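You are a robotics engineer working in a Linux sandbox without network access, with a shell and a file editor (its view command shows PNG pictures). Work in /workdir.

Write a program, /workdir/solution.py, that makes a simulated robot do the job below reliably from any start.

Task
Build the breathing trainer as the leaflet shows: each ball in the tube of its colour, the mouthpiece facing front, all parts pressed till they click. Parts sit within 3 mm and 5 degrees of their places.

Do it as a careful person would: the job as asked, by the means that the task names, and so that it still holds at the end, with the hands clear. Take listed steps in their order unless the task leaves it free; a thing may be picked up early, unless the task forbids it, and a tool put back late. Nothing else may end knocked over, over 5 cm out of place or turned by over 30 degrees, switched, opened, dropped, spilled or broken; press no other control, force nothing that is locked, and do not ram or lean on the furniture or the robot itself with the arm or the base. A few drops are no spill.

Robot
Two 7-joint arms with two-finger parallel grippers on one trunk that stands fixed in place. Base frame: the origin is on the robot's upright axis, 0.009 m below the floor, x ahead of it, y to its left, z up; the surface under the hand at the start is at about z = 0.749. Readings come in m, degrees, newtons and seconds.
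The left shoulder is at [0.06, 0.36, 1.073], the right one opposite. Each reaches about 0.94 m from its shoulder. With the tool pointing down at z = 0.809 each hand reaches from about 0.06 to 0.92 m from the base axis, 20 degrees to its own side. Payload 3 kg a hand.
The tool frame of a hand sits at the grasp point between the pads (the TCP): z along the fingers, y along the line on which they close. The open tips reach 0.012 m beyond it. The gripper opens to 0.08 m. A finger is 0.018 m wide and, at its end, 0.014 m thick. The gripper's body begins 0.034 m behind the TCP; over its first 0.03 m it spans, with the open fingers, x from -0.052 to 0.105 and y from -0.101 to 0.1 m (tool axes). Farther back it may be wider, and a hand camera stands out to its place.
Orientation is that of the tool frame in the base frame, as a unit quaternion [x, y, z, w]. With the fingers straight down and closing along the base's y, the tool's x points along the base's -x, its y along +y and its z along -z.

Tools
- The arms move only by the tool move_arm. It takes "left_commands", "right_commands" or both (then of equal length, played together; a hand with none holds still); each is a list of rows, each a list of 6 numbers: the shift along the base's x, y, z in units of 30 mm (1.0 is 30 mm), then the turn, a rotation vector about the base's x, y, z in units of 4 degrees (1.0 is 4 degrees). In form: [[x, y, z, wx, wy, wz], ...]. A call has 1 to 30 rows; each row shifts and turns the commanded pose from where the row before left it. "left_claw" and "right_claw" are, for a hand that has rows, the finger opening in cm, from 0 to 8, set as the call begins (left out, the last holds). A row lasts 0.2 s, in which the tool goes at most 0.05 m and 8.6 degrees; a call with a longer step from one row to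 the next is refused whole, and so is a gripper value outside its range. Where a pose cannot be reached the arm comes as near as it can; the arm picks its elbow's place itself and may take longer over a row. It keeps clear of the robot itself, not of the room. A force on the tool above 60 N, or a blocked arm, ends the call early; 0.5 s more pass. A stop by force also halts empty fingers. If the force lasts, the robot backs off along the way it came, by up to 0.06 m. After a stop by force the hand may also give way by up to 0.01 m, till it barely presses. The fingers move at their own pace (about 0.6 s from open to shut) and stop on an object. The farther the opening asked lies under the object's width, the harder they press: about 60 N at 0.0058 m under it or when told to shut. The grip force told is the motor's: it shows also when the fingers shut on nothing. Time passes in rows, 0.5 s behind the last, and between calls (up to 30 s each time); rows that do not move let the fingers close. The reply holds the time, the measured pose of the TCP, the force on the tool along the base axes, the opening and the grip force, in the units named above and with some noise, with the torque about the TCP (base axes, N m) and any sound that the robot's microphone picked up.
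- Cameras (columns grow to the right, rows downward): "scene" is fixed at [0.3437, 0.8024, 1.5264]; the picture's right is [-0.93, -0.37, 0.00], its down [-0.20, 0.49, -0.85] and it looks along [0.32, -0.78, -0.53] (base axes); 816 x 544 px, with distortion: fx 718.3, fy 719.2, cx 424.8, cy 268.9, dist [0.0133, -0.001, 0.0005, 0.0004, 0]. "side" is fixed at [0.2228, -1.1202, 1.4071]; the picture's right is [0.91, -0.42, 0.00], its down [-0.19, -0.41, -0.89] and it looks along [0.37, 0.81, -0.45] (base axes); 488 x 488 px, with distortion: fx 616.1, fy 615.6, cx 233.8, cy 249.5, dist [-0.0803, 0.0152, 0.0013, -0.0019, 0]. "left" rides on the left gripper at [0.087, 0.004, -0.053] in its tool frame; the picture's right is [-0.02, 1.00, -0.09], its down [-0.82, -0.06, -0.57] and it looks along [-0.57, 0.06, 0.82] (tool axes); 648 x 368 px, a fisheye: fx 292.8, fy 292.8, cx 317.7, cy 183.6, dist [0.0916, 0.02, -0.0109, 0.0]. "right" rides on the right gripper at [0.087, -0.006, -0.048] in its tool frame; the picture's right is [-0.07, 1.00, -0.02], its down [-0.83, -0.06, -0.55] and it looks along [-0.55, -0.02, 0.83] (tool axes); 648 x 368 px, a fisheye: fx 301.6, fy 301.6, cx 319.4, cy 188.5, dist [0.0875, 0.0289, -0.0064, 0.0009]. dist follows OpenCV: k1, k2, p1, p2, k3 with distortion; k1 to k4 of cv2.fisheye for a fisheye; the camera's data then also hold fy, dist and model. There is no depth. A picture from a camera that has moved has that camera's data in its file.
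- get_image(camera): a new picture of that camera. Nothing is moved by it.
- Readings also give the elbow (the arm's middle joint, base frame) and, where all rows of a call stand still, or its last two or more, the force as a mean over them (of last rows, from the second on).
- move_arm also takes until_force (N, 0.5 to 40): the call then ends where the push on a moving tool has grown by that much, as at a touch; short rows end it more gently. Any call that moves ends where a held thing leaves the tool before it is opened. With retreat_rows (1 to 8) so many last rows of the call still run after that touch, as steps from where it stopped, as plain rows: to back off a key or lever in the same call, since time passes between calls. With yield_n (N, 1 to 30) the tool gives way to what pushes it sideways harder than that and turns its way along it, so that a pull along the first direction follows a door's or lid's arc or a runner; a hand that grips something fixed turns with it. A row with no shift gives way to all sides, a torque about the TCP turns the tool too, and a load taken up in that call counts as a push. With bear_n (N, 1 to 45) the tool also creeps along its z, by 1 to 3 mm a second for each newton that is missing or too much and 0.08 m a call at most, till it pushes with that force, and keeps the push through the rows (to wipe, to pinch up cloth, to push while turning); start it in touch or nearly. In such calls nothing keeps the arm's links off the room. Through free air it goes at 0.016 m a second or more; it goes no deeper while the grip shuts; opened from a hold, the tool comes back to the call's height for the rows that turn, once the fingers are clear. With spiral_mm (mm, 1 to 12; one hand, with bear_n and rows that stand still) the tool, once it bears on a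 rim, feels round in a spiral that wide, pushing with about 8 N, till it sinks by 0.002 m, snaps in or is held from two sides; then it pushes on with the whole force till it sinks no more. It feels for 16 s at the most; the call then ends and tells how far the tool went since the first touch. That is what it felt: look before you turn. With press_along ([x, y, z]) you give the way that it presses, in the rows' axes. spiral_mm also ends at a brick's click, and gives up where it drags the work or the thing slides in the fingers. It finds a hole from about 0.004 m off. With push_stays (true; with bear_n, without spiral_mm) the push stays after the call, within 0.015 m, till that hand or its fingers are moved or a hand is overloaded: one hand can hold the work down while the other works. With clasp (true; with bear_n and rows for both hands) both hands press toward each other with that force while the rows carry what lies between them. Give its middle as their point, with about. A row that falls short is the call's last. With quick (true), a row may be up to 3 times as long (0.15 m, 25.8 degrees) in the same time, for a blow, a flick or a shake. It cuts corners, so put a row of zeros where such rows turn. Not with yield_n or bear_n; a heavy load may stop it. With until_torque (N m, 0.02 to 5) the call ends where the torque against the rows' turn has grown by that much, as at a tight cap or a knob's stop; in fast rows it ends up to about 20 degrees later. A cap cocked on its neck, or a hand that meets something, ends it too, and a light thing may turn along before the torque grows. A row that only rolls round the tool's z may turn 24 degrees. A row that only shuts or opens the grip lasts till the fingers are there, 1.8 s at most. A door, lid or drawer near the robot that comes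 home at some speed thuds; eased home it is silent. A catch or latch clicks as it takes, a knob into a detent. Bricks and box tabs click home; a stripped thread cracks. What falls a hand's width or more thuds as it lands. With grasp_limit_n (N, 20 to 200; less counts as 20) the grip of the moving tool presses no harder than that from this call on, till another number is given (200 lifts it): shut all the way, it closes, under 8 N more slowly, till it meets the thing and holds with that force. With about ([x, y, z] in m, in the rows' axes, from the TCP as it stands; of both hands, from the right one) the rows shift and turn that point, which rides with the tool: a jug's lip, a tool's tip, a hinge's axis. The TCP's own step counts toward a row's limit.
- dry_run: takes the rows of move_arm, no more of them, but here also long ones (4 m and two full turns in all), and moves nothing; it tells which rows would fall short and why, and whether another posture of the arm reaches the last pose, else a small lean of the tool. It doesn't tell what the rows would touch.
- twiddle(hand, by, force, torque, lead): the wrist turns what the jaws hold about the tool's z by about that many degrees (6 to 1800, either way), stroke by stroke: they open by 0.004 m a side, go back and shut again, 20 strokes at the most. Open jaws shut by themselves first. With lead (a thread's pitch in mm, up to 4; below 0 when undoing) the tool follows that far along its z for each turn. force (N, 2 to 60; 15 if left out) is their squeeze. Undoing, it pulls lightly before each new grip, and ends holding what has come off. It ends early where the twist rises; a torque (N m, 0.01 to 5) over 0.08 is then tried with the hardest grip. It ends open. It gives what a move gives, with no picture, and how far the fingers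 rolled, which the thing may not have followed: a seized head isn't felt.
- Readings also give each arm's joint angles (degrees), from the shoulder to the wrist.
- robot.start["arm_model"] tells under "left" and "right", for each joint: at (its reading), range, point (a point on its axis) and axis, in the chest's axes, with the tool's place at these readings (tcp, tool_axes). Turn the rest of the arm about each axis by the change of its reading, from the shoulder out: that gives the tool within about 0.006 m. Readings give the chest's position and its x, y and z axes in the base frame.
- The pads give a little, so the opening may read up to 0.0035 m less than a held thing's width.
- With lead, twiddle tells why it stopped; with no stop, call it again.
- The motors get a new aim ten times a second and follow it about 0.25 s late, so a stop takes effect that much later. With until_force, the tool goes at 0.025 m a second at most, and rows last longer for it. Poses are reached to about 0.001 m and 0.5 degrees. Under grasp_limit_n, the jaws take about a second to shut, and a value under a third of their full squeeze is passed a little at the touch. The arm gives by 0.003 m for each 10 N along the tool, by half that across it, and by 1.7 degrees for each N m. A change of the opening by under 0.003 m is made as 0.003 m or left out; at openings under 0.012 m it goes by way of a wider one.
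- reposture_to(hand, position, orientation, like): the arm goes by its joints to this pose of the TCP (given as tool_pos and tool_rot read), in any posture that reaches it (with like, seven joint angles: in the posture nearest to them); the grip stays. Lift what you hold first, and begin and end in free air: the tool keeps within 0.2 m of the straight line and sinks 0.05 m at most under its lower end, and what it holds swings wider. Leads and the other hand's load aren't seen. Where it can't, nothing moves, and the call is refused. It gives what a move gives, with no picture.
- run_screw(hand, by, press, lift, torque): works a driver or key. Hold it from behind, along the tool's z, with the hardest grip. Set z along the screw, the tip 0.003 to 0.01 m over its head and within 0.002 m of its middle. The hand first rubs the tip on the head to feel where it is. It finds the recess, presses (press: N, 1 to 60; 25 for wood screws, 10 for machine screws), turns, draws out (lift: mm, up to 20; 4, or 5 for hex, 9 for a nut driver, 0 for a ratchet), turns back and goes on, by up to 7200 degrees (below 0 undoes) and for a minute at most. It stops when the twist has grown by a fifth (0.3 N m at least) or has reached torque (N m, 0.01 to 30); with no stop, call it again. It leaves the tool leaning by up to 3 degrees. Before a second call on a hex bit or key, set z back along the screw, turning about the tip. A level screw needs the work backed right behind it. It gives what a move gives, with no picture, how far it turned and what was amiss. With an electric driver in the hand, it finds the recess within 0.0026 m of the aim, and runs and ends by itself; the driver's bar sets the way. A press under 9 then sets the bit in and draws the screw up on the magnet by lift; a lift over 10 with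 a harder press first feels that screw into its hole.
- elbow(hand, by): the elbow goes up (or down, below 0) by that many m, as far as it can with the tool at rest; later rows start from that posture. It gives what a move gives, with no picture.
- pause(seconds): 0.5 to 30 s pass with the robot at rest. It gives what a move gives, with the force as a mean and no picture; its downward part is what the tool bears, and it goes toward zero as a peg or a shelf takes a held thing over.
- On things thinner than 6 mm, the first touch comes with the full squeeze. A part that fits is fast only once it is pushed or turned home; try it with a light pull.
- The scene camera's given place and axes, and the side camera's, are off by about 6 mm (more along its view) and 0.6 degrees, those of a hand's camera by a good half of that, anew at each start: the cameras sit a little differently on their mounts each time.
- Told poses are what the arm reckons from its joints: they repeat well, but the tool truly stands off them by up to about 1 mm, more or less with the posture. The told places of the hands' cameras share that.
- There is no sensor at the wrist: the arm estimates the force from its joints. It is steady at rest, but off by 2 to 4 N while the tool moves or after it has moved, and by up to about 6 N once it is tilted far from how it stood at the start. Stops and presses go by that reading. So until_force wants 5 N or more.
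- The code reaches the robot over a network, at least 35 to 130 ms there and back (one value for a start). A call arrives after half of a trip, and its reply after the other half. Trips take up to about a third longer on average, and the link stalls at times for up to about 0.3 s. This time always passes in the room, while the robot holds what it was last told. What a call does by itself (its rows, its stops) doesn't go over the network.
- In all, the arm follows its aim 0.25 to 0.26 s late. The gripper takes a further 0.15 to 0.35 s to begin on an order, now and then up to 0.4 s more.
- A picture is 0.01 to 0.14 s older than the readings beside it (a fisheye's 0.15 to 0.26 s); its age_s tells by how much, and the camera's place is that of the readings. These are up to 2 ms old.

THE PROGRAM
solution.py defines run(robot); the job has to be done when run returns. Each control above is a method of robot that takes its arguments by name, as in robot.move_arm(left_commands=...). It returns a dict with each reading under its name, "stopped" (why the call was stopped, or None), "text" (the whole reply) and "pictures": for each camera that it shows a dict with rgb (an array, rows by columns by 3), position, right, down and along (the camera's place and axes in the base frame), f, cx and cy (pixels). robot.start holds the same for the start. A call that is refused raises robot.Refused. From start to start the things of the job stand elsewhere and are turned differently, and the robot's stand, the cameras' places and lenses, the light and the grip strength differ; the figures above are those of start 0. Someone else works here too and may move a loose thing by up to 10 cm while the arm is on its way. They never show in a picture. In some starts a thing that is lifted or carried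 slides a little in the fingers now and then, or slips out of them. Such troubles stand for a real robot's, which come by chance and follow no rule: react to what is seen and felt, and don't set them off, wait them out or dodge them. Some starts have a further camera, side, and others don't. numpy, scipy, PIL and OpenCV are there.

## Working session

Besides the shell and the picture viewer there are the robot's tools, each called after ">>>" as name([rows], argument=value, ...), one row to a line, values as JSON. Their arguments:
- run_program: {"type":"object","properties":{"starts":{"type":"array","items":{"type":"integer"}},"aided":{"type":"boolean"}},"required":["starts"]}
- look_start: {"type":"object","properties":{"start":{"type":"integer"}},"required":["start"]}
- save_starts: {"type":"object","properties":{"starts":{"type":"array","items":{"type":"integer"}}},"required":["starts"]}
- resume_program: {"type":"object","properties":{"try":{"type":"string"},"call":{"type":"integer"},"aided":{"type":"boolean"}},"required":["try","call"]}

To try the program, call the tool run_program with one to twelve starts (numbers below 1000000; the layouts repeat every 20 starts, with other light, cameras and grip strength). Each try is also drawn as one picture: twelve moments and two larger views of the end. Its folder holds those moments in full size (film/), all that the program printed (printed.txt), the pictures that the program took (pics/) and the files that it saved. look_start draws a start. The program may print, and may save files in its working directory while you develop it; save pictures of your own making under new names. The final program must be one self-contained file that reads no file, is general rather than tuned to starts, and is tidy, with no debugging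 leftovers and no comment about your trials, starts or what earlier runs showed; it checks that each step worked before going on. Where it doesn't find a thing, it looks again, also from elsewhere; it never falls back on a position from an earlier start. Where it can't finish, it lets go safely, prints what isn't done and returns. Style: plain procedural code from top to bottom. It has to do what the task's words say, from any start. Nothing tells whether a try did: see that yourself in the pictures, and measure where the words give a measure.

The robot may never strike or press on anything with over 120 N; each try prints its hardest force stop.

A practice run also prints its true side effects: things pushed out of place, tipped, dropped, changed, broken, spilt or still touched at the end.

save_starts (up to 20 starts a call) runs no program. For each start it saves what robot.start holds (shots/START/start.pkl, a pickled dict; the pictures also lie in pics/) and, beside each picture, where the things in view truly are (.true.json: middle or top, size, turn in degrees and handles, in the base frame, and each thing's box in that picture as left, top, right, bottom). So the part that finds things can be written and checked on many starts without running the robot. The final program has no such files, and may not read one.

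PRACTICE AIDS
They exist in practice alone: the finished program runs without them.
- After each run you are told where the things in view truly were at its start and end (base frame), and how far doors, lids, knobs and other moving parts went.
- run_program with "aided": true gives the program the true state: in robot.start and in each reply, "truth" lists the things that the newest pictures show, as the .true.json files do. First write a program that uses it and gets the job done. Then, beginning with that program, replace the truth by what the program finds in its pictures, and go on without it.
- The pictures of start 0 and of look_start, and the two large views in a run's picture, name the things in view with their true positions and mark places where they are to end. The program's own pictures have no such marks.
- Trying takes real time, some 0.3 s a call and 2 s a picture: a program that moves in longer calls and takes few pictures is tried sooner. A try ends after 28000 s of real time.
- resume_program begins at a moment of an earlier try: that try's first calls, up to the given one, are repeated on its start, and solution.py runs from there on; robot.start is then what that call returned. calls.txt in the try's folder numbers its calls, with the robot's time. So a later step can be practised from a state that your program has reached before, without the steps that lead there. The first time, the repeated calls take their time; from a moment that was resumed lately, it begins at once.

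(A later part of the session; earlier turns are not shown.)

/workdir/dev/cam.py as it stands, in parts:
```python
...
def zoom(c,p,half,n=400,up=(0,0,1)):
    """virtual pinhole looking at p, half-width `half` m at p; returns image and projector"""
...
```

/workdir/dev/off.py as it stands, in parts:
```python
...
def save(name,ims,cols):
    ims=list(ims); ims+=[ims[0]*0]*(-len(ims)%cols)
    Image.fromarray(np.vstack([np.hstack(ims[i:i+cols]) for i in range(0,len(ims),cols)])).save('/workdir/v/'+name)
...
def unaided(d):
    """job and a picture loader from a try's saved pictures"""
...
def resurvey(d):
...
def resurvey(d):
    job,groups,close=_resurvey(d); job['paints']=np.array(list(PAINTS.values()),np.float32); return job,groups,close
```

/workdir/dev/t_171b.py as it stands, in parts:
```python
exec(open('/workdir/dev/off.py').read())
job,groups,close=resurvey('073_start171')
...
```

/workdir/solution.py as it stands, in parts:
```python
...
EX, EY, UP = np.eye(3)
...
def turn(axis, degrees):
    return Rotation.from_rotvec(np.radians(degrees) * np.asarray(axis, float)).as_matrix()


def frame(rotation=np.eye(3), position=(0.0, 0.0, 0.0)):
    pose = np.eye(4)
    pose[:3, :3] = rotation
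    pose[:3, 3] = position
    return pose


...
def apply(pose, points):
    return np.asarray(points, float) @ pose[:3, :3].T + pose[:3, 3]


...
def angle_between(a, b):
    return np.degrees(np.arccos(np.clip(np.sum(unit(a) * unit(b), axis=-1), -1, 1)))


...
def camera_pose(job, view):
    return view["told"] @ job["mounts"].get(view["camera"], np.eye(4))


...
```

View /workdir/v/m.png

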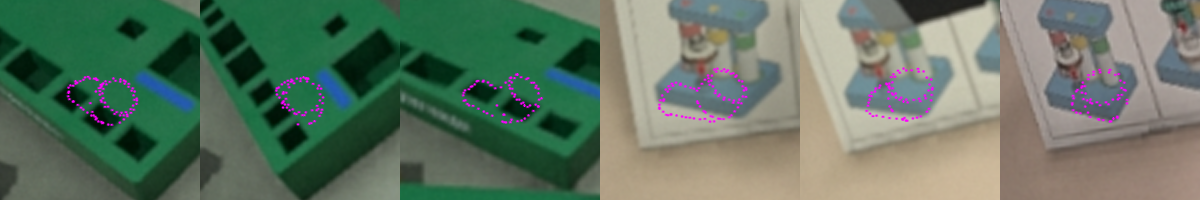

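>>> run_program(starts=[171,175,176,177,178,179,180,181,182,183,184], aided=false)

```text
start 171: the program ran to its end; ended at 2042 s after 1203 calls; force stops 1, the hardest at 74 N; side effects: none; picture: runs/074_start171/film.png
truly, at the start (base frame, m): trainer base middle [0.763, -0.127, 0.798], turned -42.0 degrees; red ball middle [0.755, -0.393, 0.76], turned -126.0 degrees; yellow ball middle [0.614, -0.295, 0.751], turned 115.0 degrees; green ball middle [0.757, -0.348, 0.76], turned -116.0 degrees; red banded tube middle [0.852, 0.195, 0.793], turned -90.0 degrees; yellow banded tube middle [0.817, 0.081, 0.755], turned -19.0 degrees; green banded tube middle [0.634, 0.046, 0.755], turned 111.0 degrees; trainer top middle [0.606, -0.147, 0.749], turned 138.0 degrees; breath filter middle [0.586, -0.294, 0.764], turned 147.0 degrees; mouthpiece middle [0.655, -0.25, 0.766], turned -146.0 degrees; white dust cap middle [0.563, 0.276, 0.748], turned -89.0 degrees; blue dust cap middle [0.716, 0.289, 0.748], turned -63.0 degrees; ball holder middle [0.757, -0.348, 0.746], turned -92.0 degrees; blue eye cup middle [0.624, 0.409, 0.759], turned -69.0 degrees; grooved post middle [0.783, 0.375, 0.83], turned -55.0 degrees; grooved post middle [0.824, 0.317, 0.83], turned -55.0 degrees
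truly, at the end (base frame, m): trainer base middle [0.686, 0.029, 0.798], turned -89.0 degrees; red ball middle [0.699, 0.072, 0.761], turned -88.0 degrees; yellow ball middle [0.699, 0.03, 0.761], turned -16.0 degrees; green ball middle [0.701, -0.013, 0.761], turned 177.0 degrees; red banded tube middle [0.7, 0.073, 0.803], turned -150.0 degrees; yellow banded tube middle [0.7, 0.03, 0.803], turned 62.0 degrees; green banded tube middle [0.7, -0.013, 0.803], turned -124.0 degrees; trainer top middle [0.71, 0.03, 0.856], turned -90.0 degrees; breath filter middle [0.65, 0.029, 0.788], turned 79.0 degrees; mouthpiece middle [0.643, 0.029, 0.825], turned -90.0 degrees; top sign middle [0.614, 0.588, 0.763], turned -85.0 degrees; burn gel box middle [0.614, -0.553, 0.757], turned -79.0 degrees; eye pad box middle [0.621, 0.723, 0.771], turned -95.0 degrees; brown carton left bottom flap middle [0.62, -0.754, 0.749], turned to 0.0 degrees (shut 90.0, open 0.0); eye pad box middle [0.594, 0.803, 0.771], turned -79.0 degrees; blue eye cup middle [0.624, 0.409, 0.759], turned -69.0 degrees
truly, parts that move: brown carton left bottom flap turns from 90 (shut) to 0 (open) degrees: 0 at the start, 0 to 0 on the way, 0 at the end; brown carton front bottom flap turns from 90 (shut) to 0 (open) degrees: 0 at the start, 0 to 0 on the way, 0 at the end; brown carton left wall turns from 90 (shut) to 0 (open) degrees: 2 at the start, 2 to 2 on the way, 2 at the end
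Setback: stopped in row 10 (right hand): the held thing left the tool.
Setback: the left hand falls short of a pose.
Setback: stopped in row 17 (right hand): the held thing left the tool.
The breathing trainer is built.

start 175: the program ran to its end; ended at 1451 s after 909 calls; force stops 0; side effects: none; picture: runs/074_start175/film.png
truly, at the start (base frame, m): trainer base middle [0.831, -0.033, 0.795], turned 99.0 degrees; red ball middle [0.78, -0.195, 0.757], turned 110.0 degrees; yellow ball middle [0.747, -0.144, 0.76], turned 46.0 degrees; green ball middle [0.801, -0.236, 0.757], turned 137.0 degrees; red banded tube middle [0.811, 0.15, 0.751], turned 74.0 degrees; yellow banded tube middle [0.602, 0.1, 0.751], turned 80.0 degrees; green banded tube middle [0.737, 0.124, 0.79], turned -118.0 degrees; trainer top middle [0.7, 0.231, 0.745], turned 99.0 degrees; breath filter middle [0.651, -0.149, 0.761], turned -166.0 degrees; mouthpiece middle [0.648, -0.291, 0.763], turned -50.0 degrees; white dust cap middle [0.567, 0.308, 0.744], turned -69.0 degrees; blue dust cap middle [0.61, 0.391, 0.744], turned -87.0 degrees; burn gel box middle [0.642, -0.47, 0.751], turned -112.0 degrees; grooved post middle [0.788, 0.358, 0.829], turned -51.0 degrees; grooved post middle [0.741, 0.415, 0.829], turned -51.0 degrees; blue eye cup middle [0.577, 0.467, 0.755], turned -65.0 degrees
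truly, at the end (base frame, m): trainer base middle [0.701, 0.001, 0.795], turned -90.0 degrees; red ball middle [0.716, 0.045, 0.757], turned 40.0 degrees; yellow ball middle [0.715, 0.001, 0.757], turned 126.0 degrees; green ball middle [0.715, -0.044, 0.757], turned 98.0 degrees; red banded tube middle [0.715, 0.045, 0.801], turned 131.0 degrees; yellow banded tube middle [0.715, 0.001, 0.801], turned 170.0 degrees; green banded tube middle [0.715, -0.044, 0.801], turned -149.0 degrees; trainer top middle [0.725, 0.001, 0.856], turned -90.0 degrees; breath filter middle [0.663, 0.001, 0.786], turned 164.0 degrees; mouthpiece middle [0.655, 0.001, 0.823], turned -90.0 degrees; top sign middle [0.575, 0.712, 0.761], turned -55.0 degrees; blue eye cup middle [0.577, 0.467, 0.755], turned -65.0 degrees; white eye cup middle [0.657, 0.496, 0.755], turned -126.0 degrees; burn gel box middle [0.642, -0.47, 0.751], turned -112.0 degrees; eye pad box middle [0.57, 0.784, 0.767], turned -91.0 degrees; grooved post middle [0.741, 0.415, 0.829], turned -51.0 degrees
truly, parts that move: brown carton left bottom flap turns from 90 (shut) to 0 (open) degrees: 0 at the start, 0 to 0 on the way, 0 at the end; brown carton front bottom flap turns from 90 (shut) to 0 (open) degrees: 0 at the start, 0 to 0 on the way, 0 at the end; brown carton left wall turns from 90 (shut) to 0 (open) degrees: 2 at the start, 2 to 2 on the way, 2 at the end
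Setback: the red tube is no longer where it was.
The breathing trainer is built.

start 176: the program ran to its end; ended at 1563 s after 949 calls; force stops 0; side effects: none; picture: runs/074_start176/film.png
truly, at the start (base frame, m): trainer base middle [0.654, -0.092, 0.804], turned 170.0 degrees; red ball middle [0.852, -0.266, 0.754], turned -4.0 degrees; yellow ball middle [0.746, -0.188, 0.754], turned 91.0 degrees; green ball middle [0.708, -0.305, 0.764], turned -100.0 degrees; red banded tube middle [0.615, 0.103, 0.798], turned -65.0 degrees; yellow banded tube middle [0.812, 0.021, 0.758], turned -96.0 degrees; green banded tube middle [0.755, 0.21, 0.798], turned -77.0 degrees; trainer top middle [0.919, 0.171, 0.752], turned -103.0 degrees; breath filter middle [0.557, -0.257, 0.768], turned -111.0 degrees; mouthpiece middle [0.662, -0.28, 0.756], turned 14.0 degrees; white dust cap middle [0.667, 0.301, 0.75], turned -67.0 degrees; blue dust cap middle [0.784, 0.293, 0.75], turned -96.0 degrees; ball holder middle [0.708, -0.305, 0.749], turned -103.0 degrees; blue eye cup middle [0.731, 0.375, 0.761], turned -97.0 degrees; burn gel box middle [0.546, -0.48, 0.758], turned -100.0 degrees; white eye cup middle [0.766, 0.424, 0.761], turned -120.0 degrees
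truly, at the end (base frame, m): trainer base middle [0.69, -0.031, 0.804], turned -90.0 degrees; red ball middle [0.705, 0.014, 0.764], turned 56.0 degrees; yellow ball middle [0.704, -0.031, 0.764], turned -30.0 degrees; green ball middle [0.705, -0.076, 0.764], turned 171.0 degrees; red banded tube middle [0.705, 0.014, 0.809], turned -23.0 degrees; yellow banded tube middle [0.705, -0.031, 0.809], turned 59.0 degrees; green banded tube middle [0.705, -0.077, 0.809], turned -67.0 degrees; trainer top middle [0.715, -0.031, 0.865], turned -90.0 degrees; breath filter middle [0.652, -0.031, 0.794], turned 39.0 degrees; mouthpiece middle [0.643, -0.031, 0.831], turned -91.0 degrees; cold pack box middle [0.625, -0.582, 0.761], turned -119.0 degrees; burn gel box middle [0.546, -0.48, 0.758], turned -100.0 degrees; brown carton left wall middle [0.522, -0.718, 0.751], turned to 2.0 degrees (shut 90.0, open 0.0); brown carton left top flap middle [0.607, -0.721, 0.751], turned to 0.0 degrees (shut 90.0, open 0.0); foil blanket box middle [0.732, -0.621, 0.769], turned -108.0 degrees; brown carton left bottom flap middle [0.438, -0.716, 0.751], turned to 0.0 degrees (shut 90.0, open 0.0)
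truly, parts that move: brown carton left wall turns from 90 (shut) to 0 (open) degrees: 2 at the start, 2 to 2 on the way, 2 at the end; brown carton left top flap turns from 90 (shut) to 0 (open) degrees: 0 at the start, 0 to 0 on the way, 0 at the end; brown carton left bottom flap turns from 90 (shut) to 0 (open) degrees: 0 at the start, 0 to 0 on the way, 0 at the end; brown carton front top flap turns from 90 (shut) to 0 (open) degrees: 0 at the start, 0 to 0 on the way, 0 at the end; brown carton front bottom flap turns from 90 (shut) to 0 (open) degrees: 0 at the start, 0 to 0 on the way, 0 at the end
Setback: the yellow tube is no longer where it was.
Setback: the fingers met something on their way to the mouthpiece.
The breathing trainer is built.

start 177: the program ran to its end; ended at 1185 s after 788 calls; force stops 0; side effects: none; picture: runs/074_start177/film.png
truly, at the start (base frame, m): trainer base middle [0.713, -0.136, 0.792], turned -112.0 degrees; red ball middle [0.764, -0.377, 0.753], turned 13.0 degrees; yellow ball middle [0.694, -0.314, 0.753], turned -132.0 degrees; green ball middle [0.703, -0.339, 0.756], turned -9.0 degrees; red banded tube middle [0.805, 0.026, 0.787], turned -136.0 degrees; yellow banded tube middle [0.764, 0.099, 0.787], turned -108.0 degrees; green banded tube middle [0.709, 0.016, 0.748], turned -37.0 degrees; trainer top middle [0.509, -0.386, 0.742], turned -80.0 degrees; breath filter middle [0.617, -0.4, 0.758], turned -173.0 degrees; mouthpiece middle [0.57, 0.037, 0.759], turned -121.0 degrees; grooved post middle [0.819, 0.23, 0.825], turned -63.0 degrees; grooved post middle [0.786, 0.296, 0.825], turned -63.0 degrees; blue dust cap middle [0.663, 0.247, 0.742], turned -46.0 degrees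; white dust cap middle [0.589, 0.261, 0.742], turned -64.0 degrees; burn gel box middle [0.534, -0.629, 0.748], turned -130.0 degrees; picture plate middle [0.846, 0.285, 0.774], turned -63.0 degrees
truly, at the end (base frame, m): trainer base middle [0.655, -0.105, 0.792], turned -90.0 degrees; red ball middle [0.67, -0.06, 0.754], turned -38.0 degrees; yellow ball middle [0.67, -0.104, 0.754], turned -71.0 degrees; green ball middle [0.67, -0.149, 0.754], turned 81.0 degrees; red banded tube middle [0.669, -0.06, 0.797], turned 175.0 degrees; yellow banded tube middle [0.669, -0.105, 0.797], turned -66.0 degrees; green banded tube middle [0.669, -0.149, 0.797], turned -85.0 degrees; trainer top middle [0.68, -0.105, 0.853], turned -90.0 degrees; breath filter middle [0.618, -0.105, 0.782], turned 0.0 degrees; mouthpiece middle [0.609, -0.105, 0.819], turned -90.0 degrees; top sign middle [0.631, 0.61, 0.756], turned -111.0 degrees; burn gel box middle [0.534, -0.629, 0.748], turned -130.0 degrees; cold pack box middle [0.645, -0.615, 0.75], turned -100.0 degrees; eye pad box middle [0.695, 0.697, 0.763], turned -102.0 degrees; white eye cup middle [0.658, 0.423, 0.755], turned -138.0 degrees; eye pad box middle [0.679, 0.779, 0.763], turned -86.0 degrees
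truly, parts that move: brown carton left bottom flap turns from 90 (shut) to 0 (open) degrees: 0 at the start, 0 to 0 on the way, 0 at the end; brown carton left wall turns from 90 (shut) to 0 (open) degrees: 2 at the start, 2 to 2 on the way, 2 at the end
The breathing trainer is built.

start 178: the program ran to its end; ended at 1421 s after 868 calls; force stops 0; side effects: none; picture: runs/074_start178/film.png
truly, at the start (base frame, m): trainer base middle [0.628, 0.032, 0.786], turned 86.0 degrees; red ball middle [0.874, -0.332, 0.741], turned 4.0 degrees; yellow ball middle [0.777, -0.173, 0.751], turned 178.0 degrees; green ball middle [0.798, -0.199, 0.753], turned 99.0 degrees; red banded tube middle [0.706, 0.24, 0.781], turned -97.0 degrees; yellow banded tube middle [0.803, 0.016, 0.745], turned 2.0 degrees; green banded tube middle [0.742, 0.11, 0.781], turned -126.0 degrees; trainer top middle [0.796, 0.153, 0.739], turned 150.0 degrees; breath filter middle [0.658, -0.17, 0.754], turned 149.0 degrees; mouthpiece middle [0.71, -0.36, 0.743], turned -78.0 degrees; grooved post middle [0.818, 0.343, 0.824], turned -88.0 degrees; blue dust cap middle [0.692, 0.326, 0.738], turned -64.0 degrees; white dust cap middle [0.564, 0.371, 0.738], turned -67.0 degrees; blue eye cup middle [0.647, 0.418, 0.75], turned -78.0 degrees; grooved post middle [0.816, 0.417, 0.824], turned -88.0 degrees; ball holder middle [0.798, -0.209, 0.737], turned -59.0 degrees
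truly, at the end (base frame, m): trainer base middle [0.701, -0.033, 0.786], turned -92.0 degrees; red ball middle [0.716, 0.008, 0.75], turned 2.0 degrees; yellow ball middle [0.715, -0.034, 0.75], turned -95.0 degrees; green ball middle [0.713, -0.075, 0.75], turned -128.0 degrees; red banded tube middle [0.716, 0.008, 0.791], turned 161.0 degrees; yellow banded tube middle [0.715, -0.033, 0.791], turned 168.0 degrees; green banded tube middle [0.713, -0.075, 0.791], turned 92.0 degrees; trainer top middle [0.724, -0.034, 0.843], turned -92.0 degrees; breath filter middle [0.666, -0.032, 0.777], turned 148.0 degrees; mouthpiece middle [0.658, -0.031, 0.812], turned -92.0 degrees; top sign middle [0.588, 0.595, 0.753], turned -98.0 degrees; white eye cup middle [0.649, 0.519, 0.75], turned -32.0 degrees; burn gel box middle [0.644, -0.509, 0.745], turned -104.0 degrees; eye pad box middle [0.6, 0.783, 0.759], turned -92.0 degrees; blue eye cup middle [0.647, 0.418, 0.75], turned -78.0 degrees; cold pack box middle [0.748, -0.525, 0.748], turned -89.0 degrees
truly, parts that move: brown carton left bottom flap turns from 90 (shut) to 0 (open) degrees: 0 at the start, 0 to 0 on the way, 0 at the end; brown carton front bottom flap turns from 90 (shut) to 0 (open) degrees: 0 at the start, 0 to 0 on the way, 0 at the end; brown carton left wall turns from 90 (shut) to 0 (open) degrees: 2 at the start, 2 to 2 on the way, 2 at the end
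The breathing trainer is built.

start 179: the program ran to its end; ended at 1385 s after 910 calls; force stops 0; side effects: none; picture: runs/074_start179/film.png
truly, at the start (base frame, m): trainer base middle [0.788, -0.05, 0.794], turned -39.0 degrees; red ball middle [0.752, -0.236, 0.756], turned -116.0 degrees; yellow ball middle [0.749, -0.278, 0.756], turned -148.0 degrees; green ball middle [0.755, -0.194, 0.756], turned -149.0 degrees; red banded tube middle [0.554, 0.108, 0.789], turned -75.0 degrees; yellow banded tube middle [0.793, 0.102, 0.789], turned -58.0 degrees; green banded tube middle [0.673, 0.112, 0.75], turned -40.0 degrees; trainer top middle [0.6, -0.099, 0.744], turned 176.0 degrees; breath filter middle [0.602, -0.018, 0.76], turned 179.0 degrees; mouthpiece middle [0.667, -0.282, 0.748], turned -37.0 degrees; white dust cap middle [0.526, 0.301, 0.743], turned -131.0 degrees; blue dust cap middle [0.605, 0.293, 0.743], turned -54.0 degrees; ball holder middle [0.752, -0.236, 0.741], turned -94.0 degrees; blue eye cup middle [0.525, 0.462, 0.755], turned -116.0 degrees; grooved post middle [0.739, 0.413, 0.828], turned -135.0 degrees; white eye cup middle [0.633, 0.458, 0.755], turned -88.0 degrees
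truly, at the end (base frame, m): trainer base middle [0.701, -0.047, 0.794], turned -90.0 degrees; red ball middle [0.715, -0.003, 0.756], turned 174.0 degrees; yellow ball middle [0.715, -0.047, 0.756], turned 61.0 degrees; green ball middle [0.715, -0.091, 0.756], turned -89.0 degrees; red banded tube middle [0.715, -0.003, 0.799], turned -175.0 degrees; yellow banded tube middle [0.715, -0.047, 0.799], turned 112.0 degrees; green banded tube middle [0.715, -0.091, 0.799], turned -99.0 degrees; trainer top middle [0.725, -0.047, 0.854], turned -90.0 degrees; breath filter middle [0.664, -0.047, 0.784], turned 179.0 degrees; mouthpiece middle [0.655, -0.047, 0.821], turned -88.0 degrees; top sign middle [0.53, 0.588, 0.757], turned -73.0 degrees; burn gel box middle [0.634, -0.522, 0.752], turned -103.0 degrees; eye pad box middle [0.536, 0.754, 0.765], turned -90.0 degrees; blue eye cup middle [0.525, 0.462, 0.755], turned -116.0 degrees; white eye cup middle [0.633, 0.458, 0.755], turned -88.0 degrees; grooved post middle [0.739, 0.413, 0.828], turned -135.0 degrees
truly, parts that move: brown carton left bottom flap turns from 90 (shut) to 0 (open) degrees: 0 at the start, 0 to 0 on the way, 0 at the end; brown carton left wall turns from 90 (shut) to 0 (open) degrees: 2 at the start, 2 to 2 on the way, 2 at the end; brown carton left top flap turns from 90 (shut) to 0 (open) degrees: 0 at the start, 0 to 0 on the way, 0 at the end
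The breathing trainer is built.

start 180: the program ran to its end; ended at 1827 s after 1107 calls; force stops 0; side effects: none; picture: runs/074_start180/film.png
truly, at the start (base frame, m): trainer base middle [0.822, -0.112, 0.81], turned -15.0 degrees; red ball middle [0.84, -0.305, 0.77], turned 162.0 degrees; yellow ball middle [0.859, -0.341, 0.77], turned 35.0 degrees; green ball middle [0.878, -0.376, 0.77], turned -7.0 degrees; red banded tube middle [0.649, -0.004, 0.804], turned -111.0 degrees; yellow banded tube middle [0.853, 0.072, 0.764], turned 91.0 degrees; green banded tube middle [0.684, 0.056, 0.764], turned -23.0 degrees; trainer top middle [0.613, -0.362, 0.759], turned -80.0 degrees; breath filter middle [0.637, -0.202, 0.774], turned 93.0 degrees; mouthpiece middle [0.741, -0.342, 0.763], turned -104.0 degrees; grooved post middle [0.793, 0.274, 0.833], turned -82.0 degrees; white dust cap middle [0.641, 0.257, 0.758], turned -70.0 degrees; blue dust cap middle [0.712, 0.224, 0.758], turned -44.0 degrees; grooved post middle [0.784, 0.34, 0.833], turned -82.0 degrees; ball holder middle [0.859, -0.341, 0.755], turned -62.0 degrees; picture plate middle [0.832, 0.313, 0.787], turned -82.0 degrees
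truly, at the end (base frame, m): trainer base middle [0.722, 0.0, 0.81], turned -105.0 degrees; red ball middle [0.748, 0.04, 0.771], turned 105.0 degrees; yellow ball middle [0.736, -0.004, 0.771], turned 129.0 degrees; green ball middle [0.724, -0.048, 0.771], turned 3.0 degrees; red banded tube middle [0.748, 0.04, 0.815], turned -148.0 degrees; yellow banded tube middle [0.736, -0.004, 0.815], turned 125.0 degrees; green banded tube middle [0.724, -0.048, 0.815], turned -85.0 degrees; trainer top middle [0.746, -0.007, 0.871], turned -105.0 degrees; breath filter middle [0.685, 0.01, 0.8], turned 97.0 degrees; mouthpiece middle [0.677, 0.012, 0.837], turned -105.0 degrees; burn gel box middle [0.614, -0.625, 0.764], turned -89.0 degrees; cold pack box middle [0.771, -0.614, 0.778], turned -40.0 degrees; brown carton left bottom flap middle [0.701, -0.749, 0.757], turned to 0.0 degrees (shut 90.0, open 0.0); brown carton front bottom flap middle [0.689, -0.782, 0.751], turned to 0.0 degrees (shut 90.0, open 0.0); white eye cup middle [0.769, 0.44, 0.771], turned -66.0 degrees; station base middle [0.839, 0.631, 0.765], turned -92.0 degrees
truly, parts that move: brown carton left bottom flap turns from 90 (shut) to 0 (open) degrees: 0 at the start, 0 to 0 on the way, 0 at the end; brown carton front bottom flap turns from 90 (shut) to 0 (open) degrees: 0 at the start, 0 to 0 on the way, 0 at the end; brown carton left wall turns from 90 (shut) to 0 (open) degrees: 2 at the start, 2 to 2 on the way, 2 at the end
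Setback: stopped in row 4 (right hand): the held thing left the tool.
The breathing trainer is built.

start 181: the program ran to its end; ended at 1478 s after 913 calls; force stops 0; side effects: none; picture: runs/074_start181/film.png
truly, at the start (base frame, m): trainer base middle [0.593, 0.231, 0.809], turned 8.0 degrees; red ball middle [0.709, -0.132, 0.759], turned 155.0 degrees; yellow ball middle [0.793, 0.019, 0.769], turned -90.0 degrees; green ball middle [0.779, -0.021, 0.771], turned 127.0 degrees; red banded tube middle [0.715, 0.218, 0.803], turned -64.0 degrees; yellow banded tube middle [0.808, 0.267, 0.763], turned -142.0 degrees; green banded tube middle [0.787, 0.169, 0.803], turned -50.0 degrees; trainer top middle [0.704, 0.018, 0.757], turned 102.0 degrees; breath filter middle [0.774, -0.288, 0.773], turned 166.0 degrees; mouthpiece middle [0.73, -0.226, 0.761], turned 4.0 degrees; white dust cap middle [0.538, 0.393, 0.756], turned -75.0 degrees; blue dust cap middle [0.651, 0.427, 0.756], turned -109.0 degrees; grooved post middle [0.66, 0.53, 0.84], turned -92.0 degrees; ball holder middle [0.793, -0.024, 0.754], turned -90.0 degrees; blue eye cup middle [0.594, 0.54, 0.768], turned -41.0 degrees; cold pack box middle [0.836, -0.373, 0.801], turned 38.0 degrees
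truly, at the end (base frame, m): trainer base middle [0.687, 0.103, 0.809], turned -89.0 degrees; red ball middle [0.702, 0.149, 0.77], turned 25.0 degrees; yellow ball middle [0.702, 0.104, 0.77], turned -91.0 degrees; green ball middle [0.703, 0.058, 0.77], turned 158.0 degrees; red banded tube middle [0.701, 0.149, 0.814], turned -82.0 degrees; yellow banded tube middle [0.702, 0.104, 0.814], turned -43.0 degrees; green banded tube middle [0.702, 0.058, 0.814], turned 2.0 degrees; trainer top middle [0.712, 0.104, 0.871], turned -89.0 degrees; breath filter middle [0.649, 0.103, 0.799], turned -74.0 degrees; mouthpiece middle [0.64, 0.103, 0.837], turned -90.0 degrees; grooved post middle [0.663, 0.603, 0.84], turned -92.0 degrees; grooved post middle [0.66, 0.53, 0.84], turned -92.0 degrees; white eye cup middle [0.583, 0.603, 0.768], turned -75.0 degrees; blue eye cup middle [0.594, 0.54, 0.768], turned -41.0 degrees; picture plate middle [0.71, 0.564, 0.789], turned -92.0 degrees; top sign middle [0.487, 0.731, 0.772], turned -89.0 degrees
truly, parts that move: brown carton left bottom flap turns from 90 (shut) to 0 (open) degrees: 0 at the start, 0 to 0 on the way, 0 at the end
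Setback: the yellow tube is no longer where it was.
The breathing trainer is built.

start 182: the program ran to its end; ended at 1529 s after 951 calls; force stops 0; side effects: none; picture: runs/074_start182/film.png
truly, at the start (base frame, m): trainer base middle [0.688, -0.267, 0.8], turned 86.0 degrees; red ball middle [0.78, -0.426, 0.761], turned -136.0 degrees; yellow ball middle [0.805, -0.362, 0.764], turned -89.0 degrees; green ball middle [0.76, -0.468, 0.761], turned -48.0 degrees; red banded tube middle [0.774, -0.037, 0.756], turned -31.0 degrees; yellow banded tube middle [0.738, -0.102, 0.756], turned -42.0 degrees; green banded tube middle [0.846, -0.149, 0.756], turned 60.0 degrees; trainer top middle [0.633, -0.068, 0.75], turned 87.0 degrees; breath filter middle [0.532, -0.522, 0.766], turned 33.0 degrees; mouthpiece middle [0.572, -0.445, 0.754], turned -112.0 degrees; white dust cap middle [0.662, 0.185, 0.749], turned -130.0 degrees; blue dust cap middle [0.806, 0.129, 0.749], turned -158.0 degrees; burn gel box middle [0.549, -0.627, 0.757], turned -146.0 degrees; blue eye cup middle [0.7, 0.285, 0.762], turned -72.0 degrees; grooved post middle [0.915, 0.157, 0.826], turned -101.0 degrees
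truly, at the end (base frame, m): 
The breathing trainer is built.

start 183: the program ran to its end; ended at 1169 s after 769 calls; force stops 0; side effects: none; picture: runs/074_start183/film.png
truly, at the start (base frame, m): trainer base middle [0.821, -0.06, 0.799], turned -10.0 degrees; red ball middle [0.729, -0.257, 0.751], turned 142.0 degrees; yellow ball middle [0.804, -0.199, 0.761], turned 41.0 degrees; green ball middle [0.831, -0.231, 0.761], turned -140.0 degrees; red banded tube middle [0.607, 0.243, 0.755], turned -4.0 degrees; yellow banded tube middle [0.8, 0.086, 0.794], turned -108.0 degrees; green banded tube middle [0.624, 0.094, 0.755], turned 62.0 degrees; trainer top middle [0.608, -0.095, 0.75], turned 117.0 degrees; breath filter middle [0.648, -0.224, 0.765], turned 18.0 degrees; mouthpiece middle [0.826, -0.391, 0.767], turned -47.0 degrees; burn gel box middle [0.601, -0.459, 0.756], turned -56.0 degrees; white dust cap middle [0.574, 0.352, 0.748], turned -69.0 degrees; ball holder middle [0.831, -0.231, 0.746], turned -51.0 degrees; cold pack box middle [0.71, -0.553, 0.759], turned -85.0 degrees; foil blanket box middle [0.811, -0.494, 0.754], turned -108.0 degrees; blue eye cup middle [0.574, 0.44, 0.76], turned -146.0 degrees
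truly, at the end (base frame, m): trainer base middle [0.719, -0.061, 0.799], turned -75.0 degrees; red ball middle [0.721, -0.014, 0.761], turned 57.0 degrees; yellow ball middle [0.733, -0.056, 0.761], turned 16.0 degrees; green ball middle [0.745, -0.1, 0.761], turned -64.0 degrees; red banded tube middle [0.722, -0.014, 0.805], turned 86.0 degrees; yellow banded tube middle [0.733, -0.057, 0.805], turned 68.0 degrees; green banded tube middle [0.745, -0.1, 0.805], turned -85.0 degrees; trainer top middle [0.743, -0.054, 0.86], turned -75.0 degrees; breath filter middle [0.684, -0.07, 0.79], turned 53.0 degrees; mouthpiece middle [0.675, -0.072, 0.826], turned -76.0 degrees; top sign middle [0.611, 0.643, 0.763], turned -86.0 degrees; white eye cup middle [0.624, 0.485, 0.76], turned -88.0 degrees; grooved post middle [0.745, 0.463, 0.825], turned -124.0 degrees; grooved post middle [0.783, 0.519, 0.825], turned -124.0 degrees; burn gel box middle [0.601, -0.459, 0.756], turned -56.0 degrees; cold pack box middle [0.71, -0.553, 0.759], turned -85.0 degrees
truly, parts that move: brown carton left bottom flap turns from 90 (shut) to 0 (open) degrees: 0 at the start, 0 to 0 on the way, 0 at the end; brown carton left wall turns from 90 (shut) to 0 (open) degrees: 2 at the start, 2 to 2 on the way, 2 at the end; brown carton front bottom flap turns from 90 (shut) to 0 (open) degrees: 0 at the start, 0 to 0 on the way, 0 at the end; brown carton left top flap turns from 90 (shut) to 0 (open) degrees: 0 at the start, 0 to 0 on the way, 0 at the end
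The breathing trainer is built.

start 184: the program ran to its end; ended at 1457 s after 897 calls; force stops 0; side effects: none; picture: runs/074_start184/film.png
truly, at the start (base frame, m): trainer base middle [0.768, -0.063, 0.811], turned -2.0 degrees; red ball middle [0.777, -0.279, 0.77], turned 6.0 degrees; yellow ball middle [0.763, -0.321, 0.77], turned -135.0 degrees; green ball middle [0.749, -0.364, 0.77], turned -42.0 degrees; red banded tube middle [0.622, -0.007, 0.806], turned -77.0 degrees; yellow banded tube middle [0.806, 0.081, 0.765], turned -98.0 degrees; green banded tube middle [0.846, 0.184, 0.806], turned -129.0 degrees; trainer top middle [0.644, 0.127, 0.759], turned 62.0 degrees; breath filter middle [0.572, -0.231, 0.775], turned 164.0 degrees; mouthpiece middle [0.582, -0.289, 0.777], turned -66.0 degrees; white dust cap middle [0.616, 0.324, 0.757], turned -69.0 degrees; ball holder middle [0.763, -0.321, 0.755], turned -108.0 degrees; grooved post middle [0.784, 0.378, 0.842], turned -120.0 degrees; blue dust cap middle [0.694, 0.362, 0.757], turned -154.0 degrees; cold pack box middle [0.675, -0.497, 0.767], turned -96.0 degrees; white eye cup middle [0.728, 0.419, 0.768], turned -148.0 degrees
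truly, at the end (base frame, m): trainer base middle [0.716, -0.092, 0.811], turned -105.0 degrees; red ball middle [0.742, -0.051, 0.771], turned -49.0 degrees; yellow ball middle [0.731, -0.096, 0.771], turned -159.0 degrees; green ball middle [0.719, -0.14, 0.771], turned -157.0 degrees; red banded tube middle [0.742, -0.051, 0.817], turned -100.0 degrees; yellow banded tube middle [0.73, -0.096, 0.817], turned -25.0 degrees; green banded tube middle [0.718, -0.14, 0.817], turned 155.0 degrees; trainer top middle [0.741, -0.098, 0.874], turned -105.0 degrees; breath filter middle [0.678, -0.082, 0.801], turned 157.0 degrees; mouthpiece middle [0.669, -0.08, 0.839], turned -104.0 degrees; burn gel box middle [0.561, -0.546, 0.764], turned -43.0 degrees; top sign middle [0.668, 0.614, 0.77], turned -103.0 degrees; brown carton left bottom flap middle [0.641, -0.665, 0.757], turned to 0.0 degrees (shut 90.0, open 0.0); brown carton front bottom flap middle [0.617, -0.69, 0.751], turned to 0.0 degrees (shut 90.0, open 0.0); cold pack box middle [0.675, -0.497, 0.767], turned -96.0 degrees; blue eye cup middle [0.67, 0.468, 0.768], turned -120.0 degrees
truly, parts that move: brown carton left bottom flap turns from 90 (shut) to 0 (open) degrees: 0 at the start, 0 to 0 on the way, 0 at the end; brown carton front bottom flap turns from 90 (shut) to 0 (open) degrees: 0 at the start, 0 to 0 on the way, 0 at the end; brown carton left wall turns from 90 (shut) to 0 (open) degrees: 2 at the start, 2 to 2 on the way, 2 at the end
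Setback: the filter is no longer where it was.
The breathing trainer is built.
```

```bash
cd /workdir && cmp solution.py dev/final_074.py && cmp solution.py runs/074_start184/solution.py && echo same && python3 dev/lint.py; python3 dev/meas.py 074_start182 2>&1 | tail -20; echo; head -c 600 runs/074_start171/calls.txt; echo; grep -n -i "stop\|force above\|blocked" runs/074_start171/calls.txt | cut -c1-220 | head -30
```

```text
same
unused: []
long lines []
calibration [0.68, 0.64, 0.78, 0.76, 0.72, 0.67, 0.78, 0.82, 0.75, 0.9] 1.039 0.7413 ('red', 'yellow', 'green')
base 0.69 0.71 [ 0.701 -0.029  0.74 ] -91.8
red tube 0.86 off mm [-0.4  0.2  1.1] tilt 0.0 yaw -0.0
yellow tube 0.75 off mm [0.7 0.1 1.2] tilt 0.6 yaw -0.0
green tube 0.81 off mm [-0.8 -0.1  0.8] tilt 0.7 yaw -0.0
red ball shows True
yellow ball shows False
green ball shows True
top 0.65 off mm [-0.2  0.6  0.7] tilt 0.2 yaw 0.5
filter 0.63 off mm [ 0.1 -1.   0.6] tilt 0.2 yaw 0.0
mouthpiece 0.71 off mm [ 0.1 -1.   0.6] tilt 0.8 yaw -0.6

1 2.7 s dry_run
2 7.8 s move_arm
3 8.6 s move_arm
4 8.9 s dry_run
5 13.5 s move_arm
6 14.4 s move_arm
7 16.0 s pause
8 16.2 s get_image
9 16.4 s dry_run
10 18.3 s move_arm
11 19.1 s move_arm
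12 20.6 s pause
13 20.7 s get_image
14 21.0 s dry_run
15 22.8 s move_arm
16 23.7 s move_arm
17 25.1 s pause
18 25.3 s get_image
19 25.6 s dry_run
20 30.8 s move_arm
21 31.6 s move_arm
22 33.1 s pause
23 33.3 s get_image
24 33.5 s dry_run
25 35.4 s move_arm
26 36.3 s move_arm
27 37.7 s pause
28 37.9 s get_image
29 38.1 s dry_run
30 40.0 s move_arm
31 40.8 s move_arm
32 42.3 s pause
33 42.4 s get_image
34 42
```

```bash
cd /workdir && cat > dev/t74.py <<'EOF'
import numpy as np
# base, yaw | red, yellow, green ball | red, yellow, green tube | top, yaw | filter | mouthpiece, yaw (mm)
D={171:"686 29 798 -89 699 72 761 699 30 761 701 -13 761 700 73 803 700 30 803 700 -13 803 710 30 856 -90 650 29 788 643 29 825 -90",
175:"701 1 795 -90 716 45 757 715 1 757 715 -44 757 715 45 801 715 1 801 715 -44 801 725 1 856 -90 663 1 786 655 1 823 -90",
176:"690 -31 804 -90 705 14 764 704 -31 764 705 -76 764 705 14 809 705 -31 809 705 -77 809 715 -31 865 -90 652 -31 794 643 -31 831 -91",
177:"655 -105 792 -90 670 -60 754 670 -104 754 670 -149 754 669 -60 797 669 -105 797 669 -149 797 680 -105 853 -90 618 -105 782 609 -105 819 -90",
178:"701 -33 786 -92 716 8 750 715 -34 750 713 -75 750 716 8 791 715 -33 791 713 -75 791 724 -34 843 -92 666 -32 777 658 -31 812 -92",
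179:"701 -47 794 -90 715 -3 756 715 -47 756 715 -91 756 715 -3 799 715 -47 799 715 -91 799 725 -47 854 -90 664 -47 784 655 -47 821 -88",
180:"722 0 810 -105 748 40 771 736 -4 771 724 -48 771 748 40 815 736 -4 815 724 -48 815 746 -7 871 -105 685 10 800 677 12 837 -105",
181:"687 103 809 -89 702 149 770 702 104 770 703 58 770 701 149 814 702 104 814 702 58 814 712 104 871 -89 649 103 799 640 103 837 -90",
183:"719 -61 799 -75 721 -14 761 733 -56 761 745 -100 761 722 -14 805 733 -57 805 745 -100 805 743 -54 860 -75 684 -70 790 675 -72 826 -76",
184:"716 -92 811 -105 742 -51 771 731 -96 771 719 -140 771 742 -51 817 730 -96 817 718 -140 817 741 -98 874 -105 678 -82 801 669 -80 839 -104"}
N=np.array([(x,14.2,20.5-57.5) for x in(-43,0,43)]+[(x,14.2,62.5-57.5) for x in(-43,0,43)]+[(0,24.2,58.5),(0,-35.6,48-57.5),(0,-44,26.3)])
for s,t in D.items():
    v=np.array(t.split(),float); a=np.radians(v[3]); R=np.array([[np.cos(a),-np.sin(a),0],[np.sin(a),np.cos(a),0],[0,0,1]])
    P=(np.r_[v[4:25],v[26:32]].reshape(-1,3)-v[:3])@R; k=np.sum(P*N)/np.sum(N*N)
    print(s,'scale %.3f worst %.1f mm, top %+d, mouthpiece %+d deg'%(k,np.linalg.norm(P-k*N,axis=1).max(),v[25]-v[3],v[32]-v[3]))
EOF
python3 dev/t74.py
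```

```text
171 scale 0.995 worst 1.4 mm, top -1, mouthpiece -1 deg
175 scale 1.035 worst 1.4 mm, top +0, mouthpiece +0 deg
176 scale 1.057 worst 1.3 mm, top +0, mouthpiece -1 deg
177 scale 1.035 worst 1.1 mm, top +0, mouthpiece +0 deg
178 scale 0.971 worst 0.7 mm, top +0, mouthpiece +0 deg
179 scale 1.025 worst 0.9 mm, top +0, mouthpiece +2 deg
180 scale 1.053 worst 0.9 mm, top +0, mouthpiece +0 deg
181 scale 1.058 worst 0.9 mm, top +0, mouthpiece -1 deg
183 scale 1.034 worst 1.2 mm, top +0, mouthpiece -1 deg
184 scale 1.077 worst 1.3 mm, top +0, mouthpiece +1 deg
```

View /workdir/runs/074_start182/film.png

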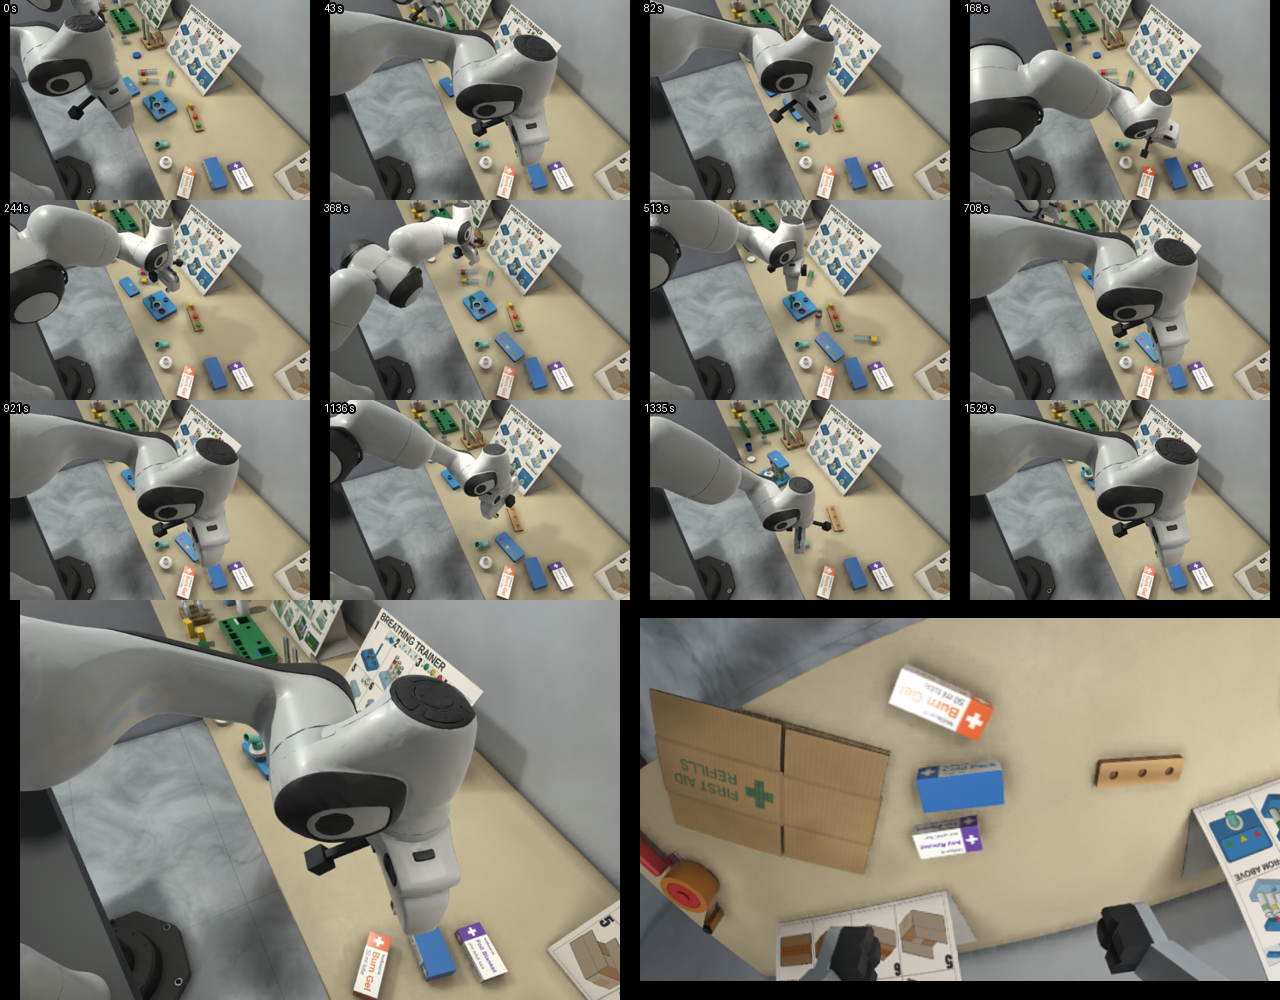

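```bash
cd /workdir && cat > dev/t_182.py <<'EOF'
exec(open('/workdir/dev/off.py').read())
job,groups,close=resurvey('074_start182')
j2,fs,load=unaided('074_start182')
c=apply(frame(turn(UP,-91.8),(.701,-.029,.74)),np.array([0,.0147,.05]))
got=[]
for f in fs:
    n=int(os.path.basename(f).split('_')[0]); p=json.load(open(f)); d=c-np.array(p['position'])
    if n>600 and np.linalg.norm(d)<.36 and angle_between(d,np.array(p['along']))<28: got.append(f)
print(len(got)); ims=[]
for f in [got[int(i)] for i in np.linspace(0,len(got)-1,min(20,len(got)))]:
    v=load(f); C=camera_pose(job,v)
    im,_=cam.zoom(dict(v,position=C[:3,3],right=C[:3,0],down=C[:3,1],along=C[:3,2]),c,.085,256,up=UP)
    cv2.putText(im,'%d %s'%(v['n'],v['camera']),(2,14),0,.5,(255,0,255),1); ims.append(im)
save('m.png',ims,5)
EOF
python3 dev/t_182.py; awk '{print $4}' runs/074_start171/calls.txt | sort | uniq -c; awk 'NF>4' runs/074_start171/calls.txt | head; sed -n '/^def call(/,/^def tool_pose/p;/^def press(/,/^def grip_in_place/p' solution.py; grep -n -B8 "falls short of a pose" solution.py
```

```text
20
    166 dry_run
    165 get_image
    663 move_arm
    207 pause
      2 reposture_to
def call(job, control, **arguments):
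    """Uses a control, and keeps track of the readings, of clicks and of what the hands hold."""
    reply = getattr(job["robot"], control)(**arguments)
    job["reading"] = dict(job["reading"], **reply)
    job["clicked"] |= any(sound in str(reply.get("heard")) for sound in ("snap", "click"))
    for hand, hold in job["held"].items():
        job["poses"][hold["name"]] = tool_pose(job, hand) @ hold["pose"]
    return reply


def tool_pose(job, hand):
def press(job, hand, limit, lowest):
    """Pushes straight down till a little past a click, or to a force or a height; then eases off.

    The arm bends under the push, so its sideways force and its turn are taken out as it goes."""
    start, aimed, turned = tool_pose(job, hand), np.zeros(3), np.zeros(3)
    tool, force = start, force_on(job, hand)
    while tool[2, 3] > lowest and force[2] < limit and aimed[2] > -0.06:
        step = 0.00015 * force + 0.3 * (start - tool)[:3, 3]
        step[2] = -np.clip((limit - force[2]) / 5000, 0.001, 0.002)
        twist = 0.7 * twist_between(tool, start)
        if not nudge(job, hand, step, twist):
            return
        aimed, turned, tool, force = aimed + step, turned + twist, tool_pose(job, hand), force_on(job, hand)
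        if job["clicked"]:
            limit = min(limit, force[2] + 3)
    nudge(job, hand, (tool - start)[:3, 3] - aimed, twist_between(start, tool) - turned, 6)


def grip_in_place(job, name):
1131-
1132-def steer(job, hand, goal, **options):
1133-    """Goes straight to a pose and takes out what is left of the error."""
1134-    for _ in range(3):
1135-        move_through(job, hand, [goal], **options)
1136-        tool = tool_pose(job, hand)
1137-        if np.linalg.norm(tool[:3, 3] - goal[:3, 3]) < 0.0015 and np.abs(tool - goal).max() < 0.015:
1138-            return
1139:    raise Setback("the %s hand falls short of a pose" % hand)
```

View /workdir/v/m.png

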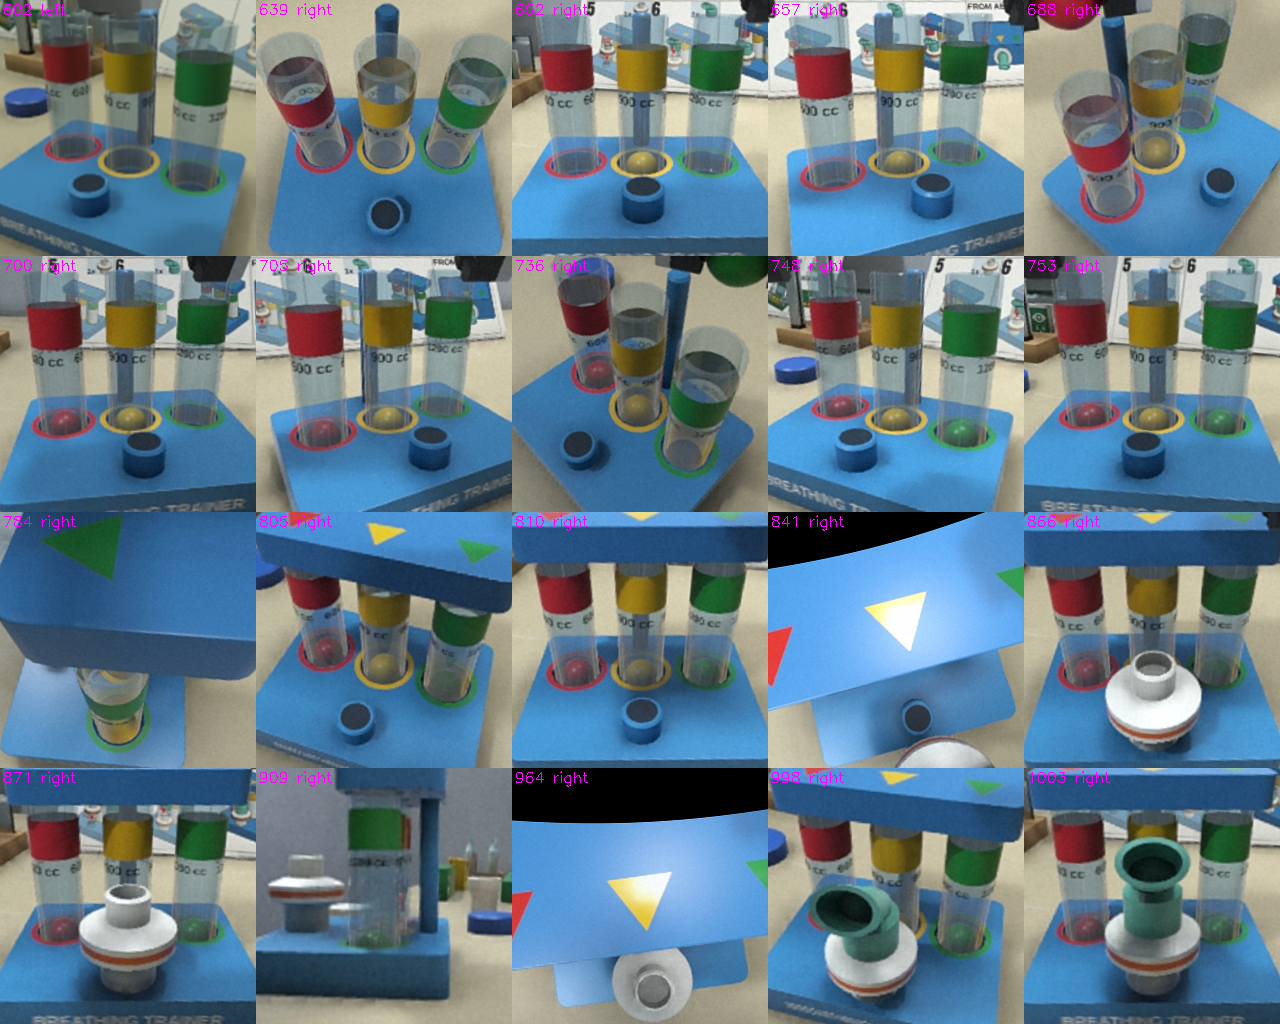

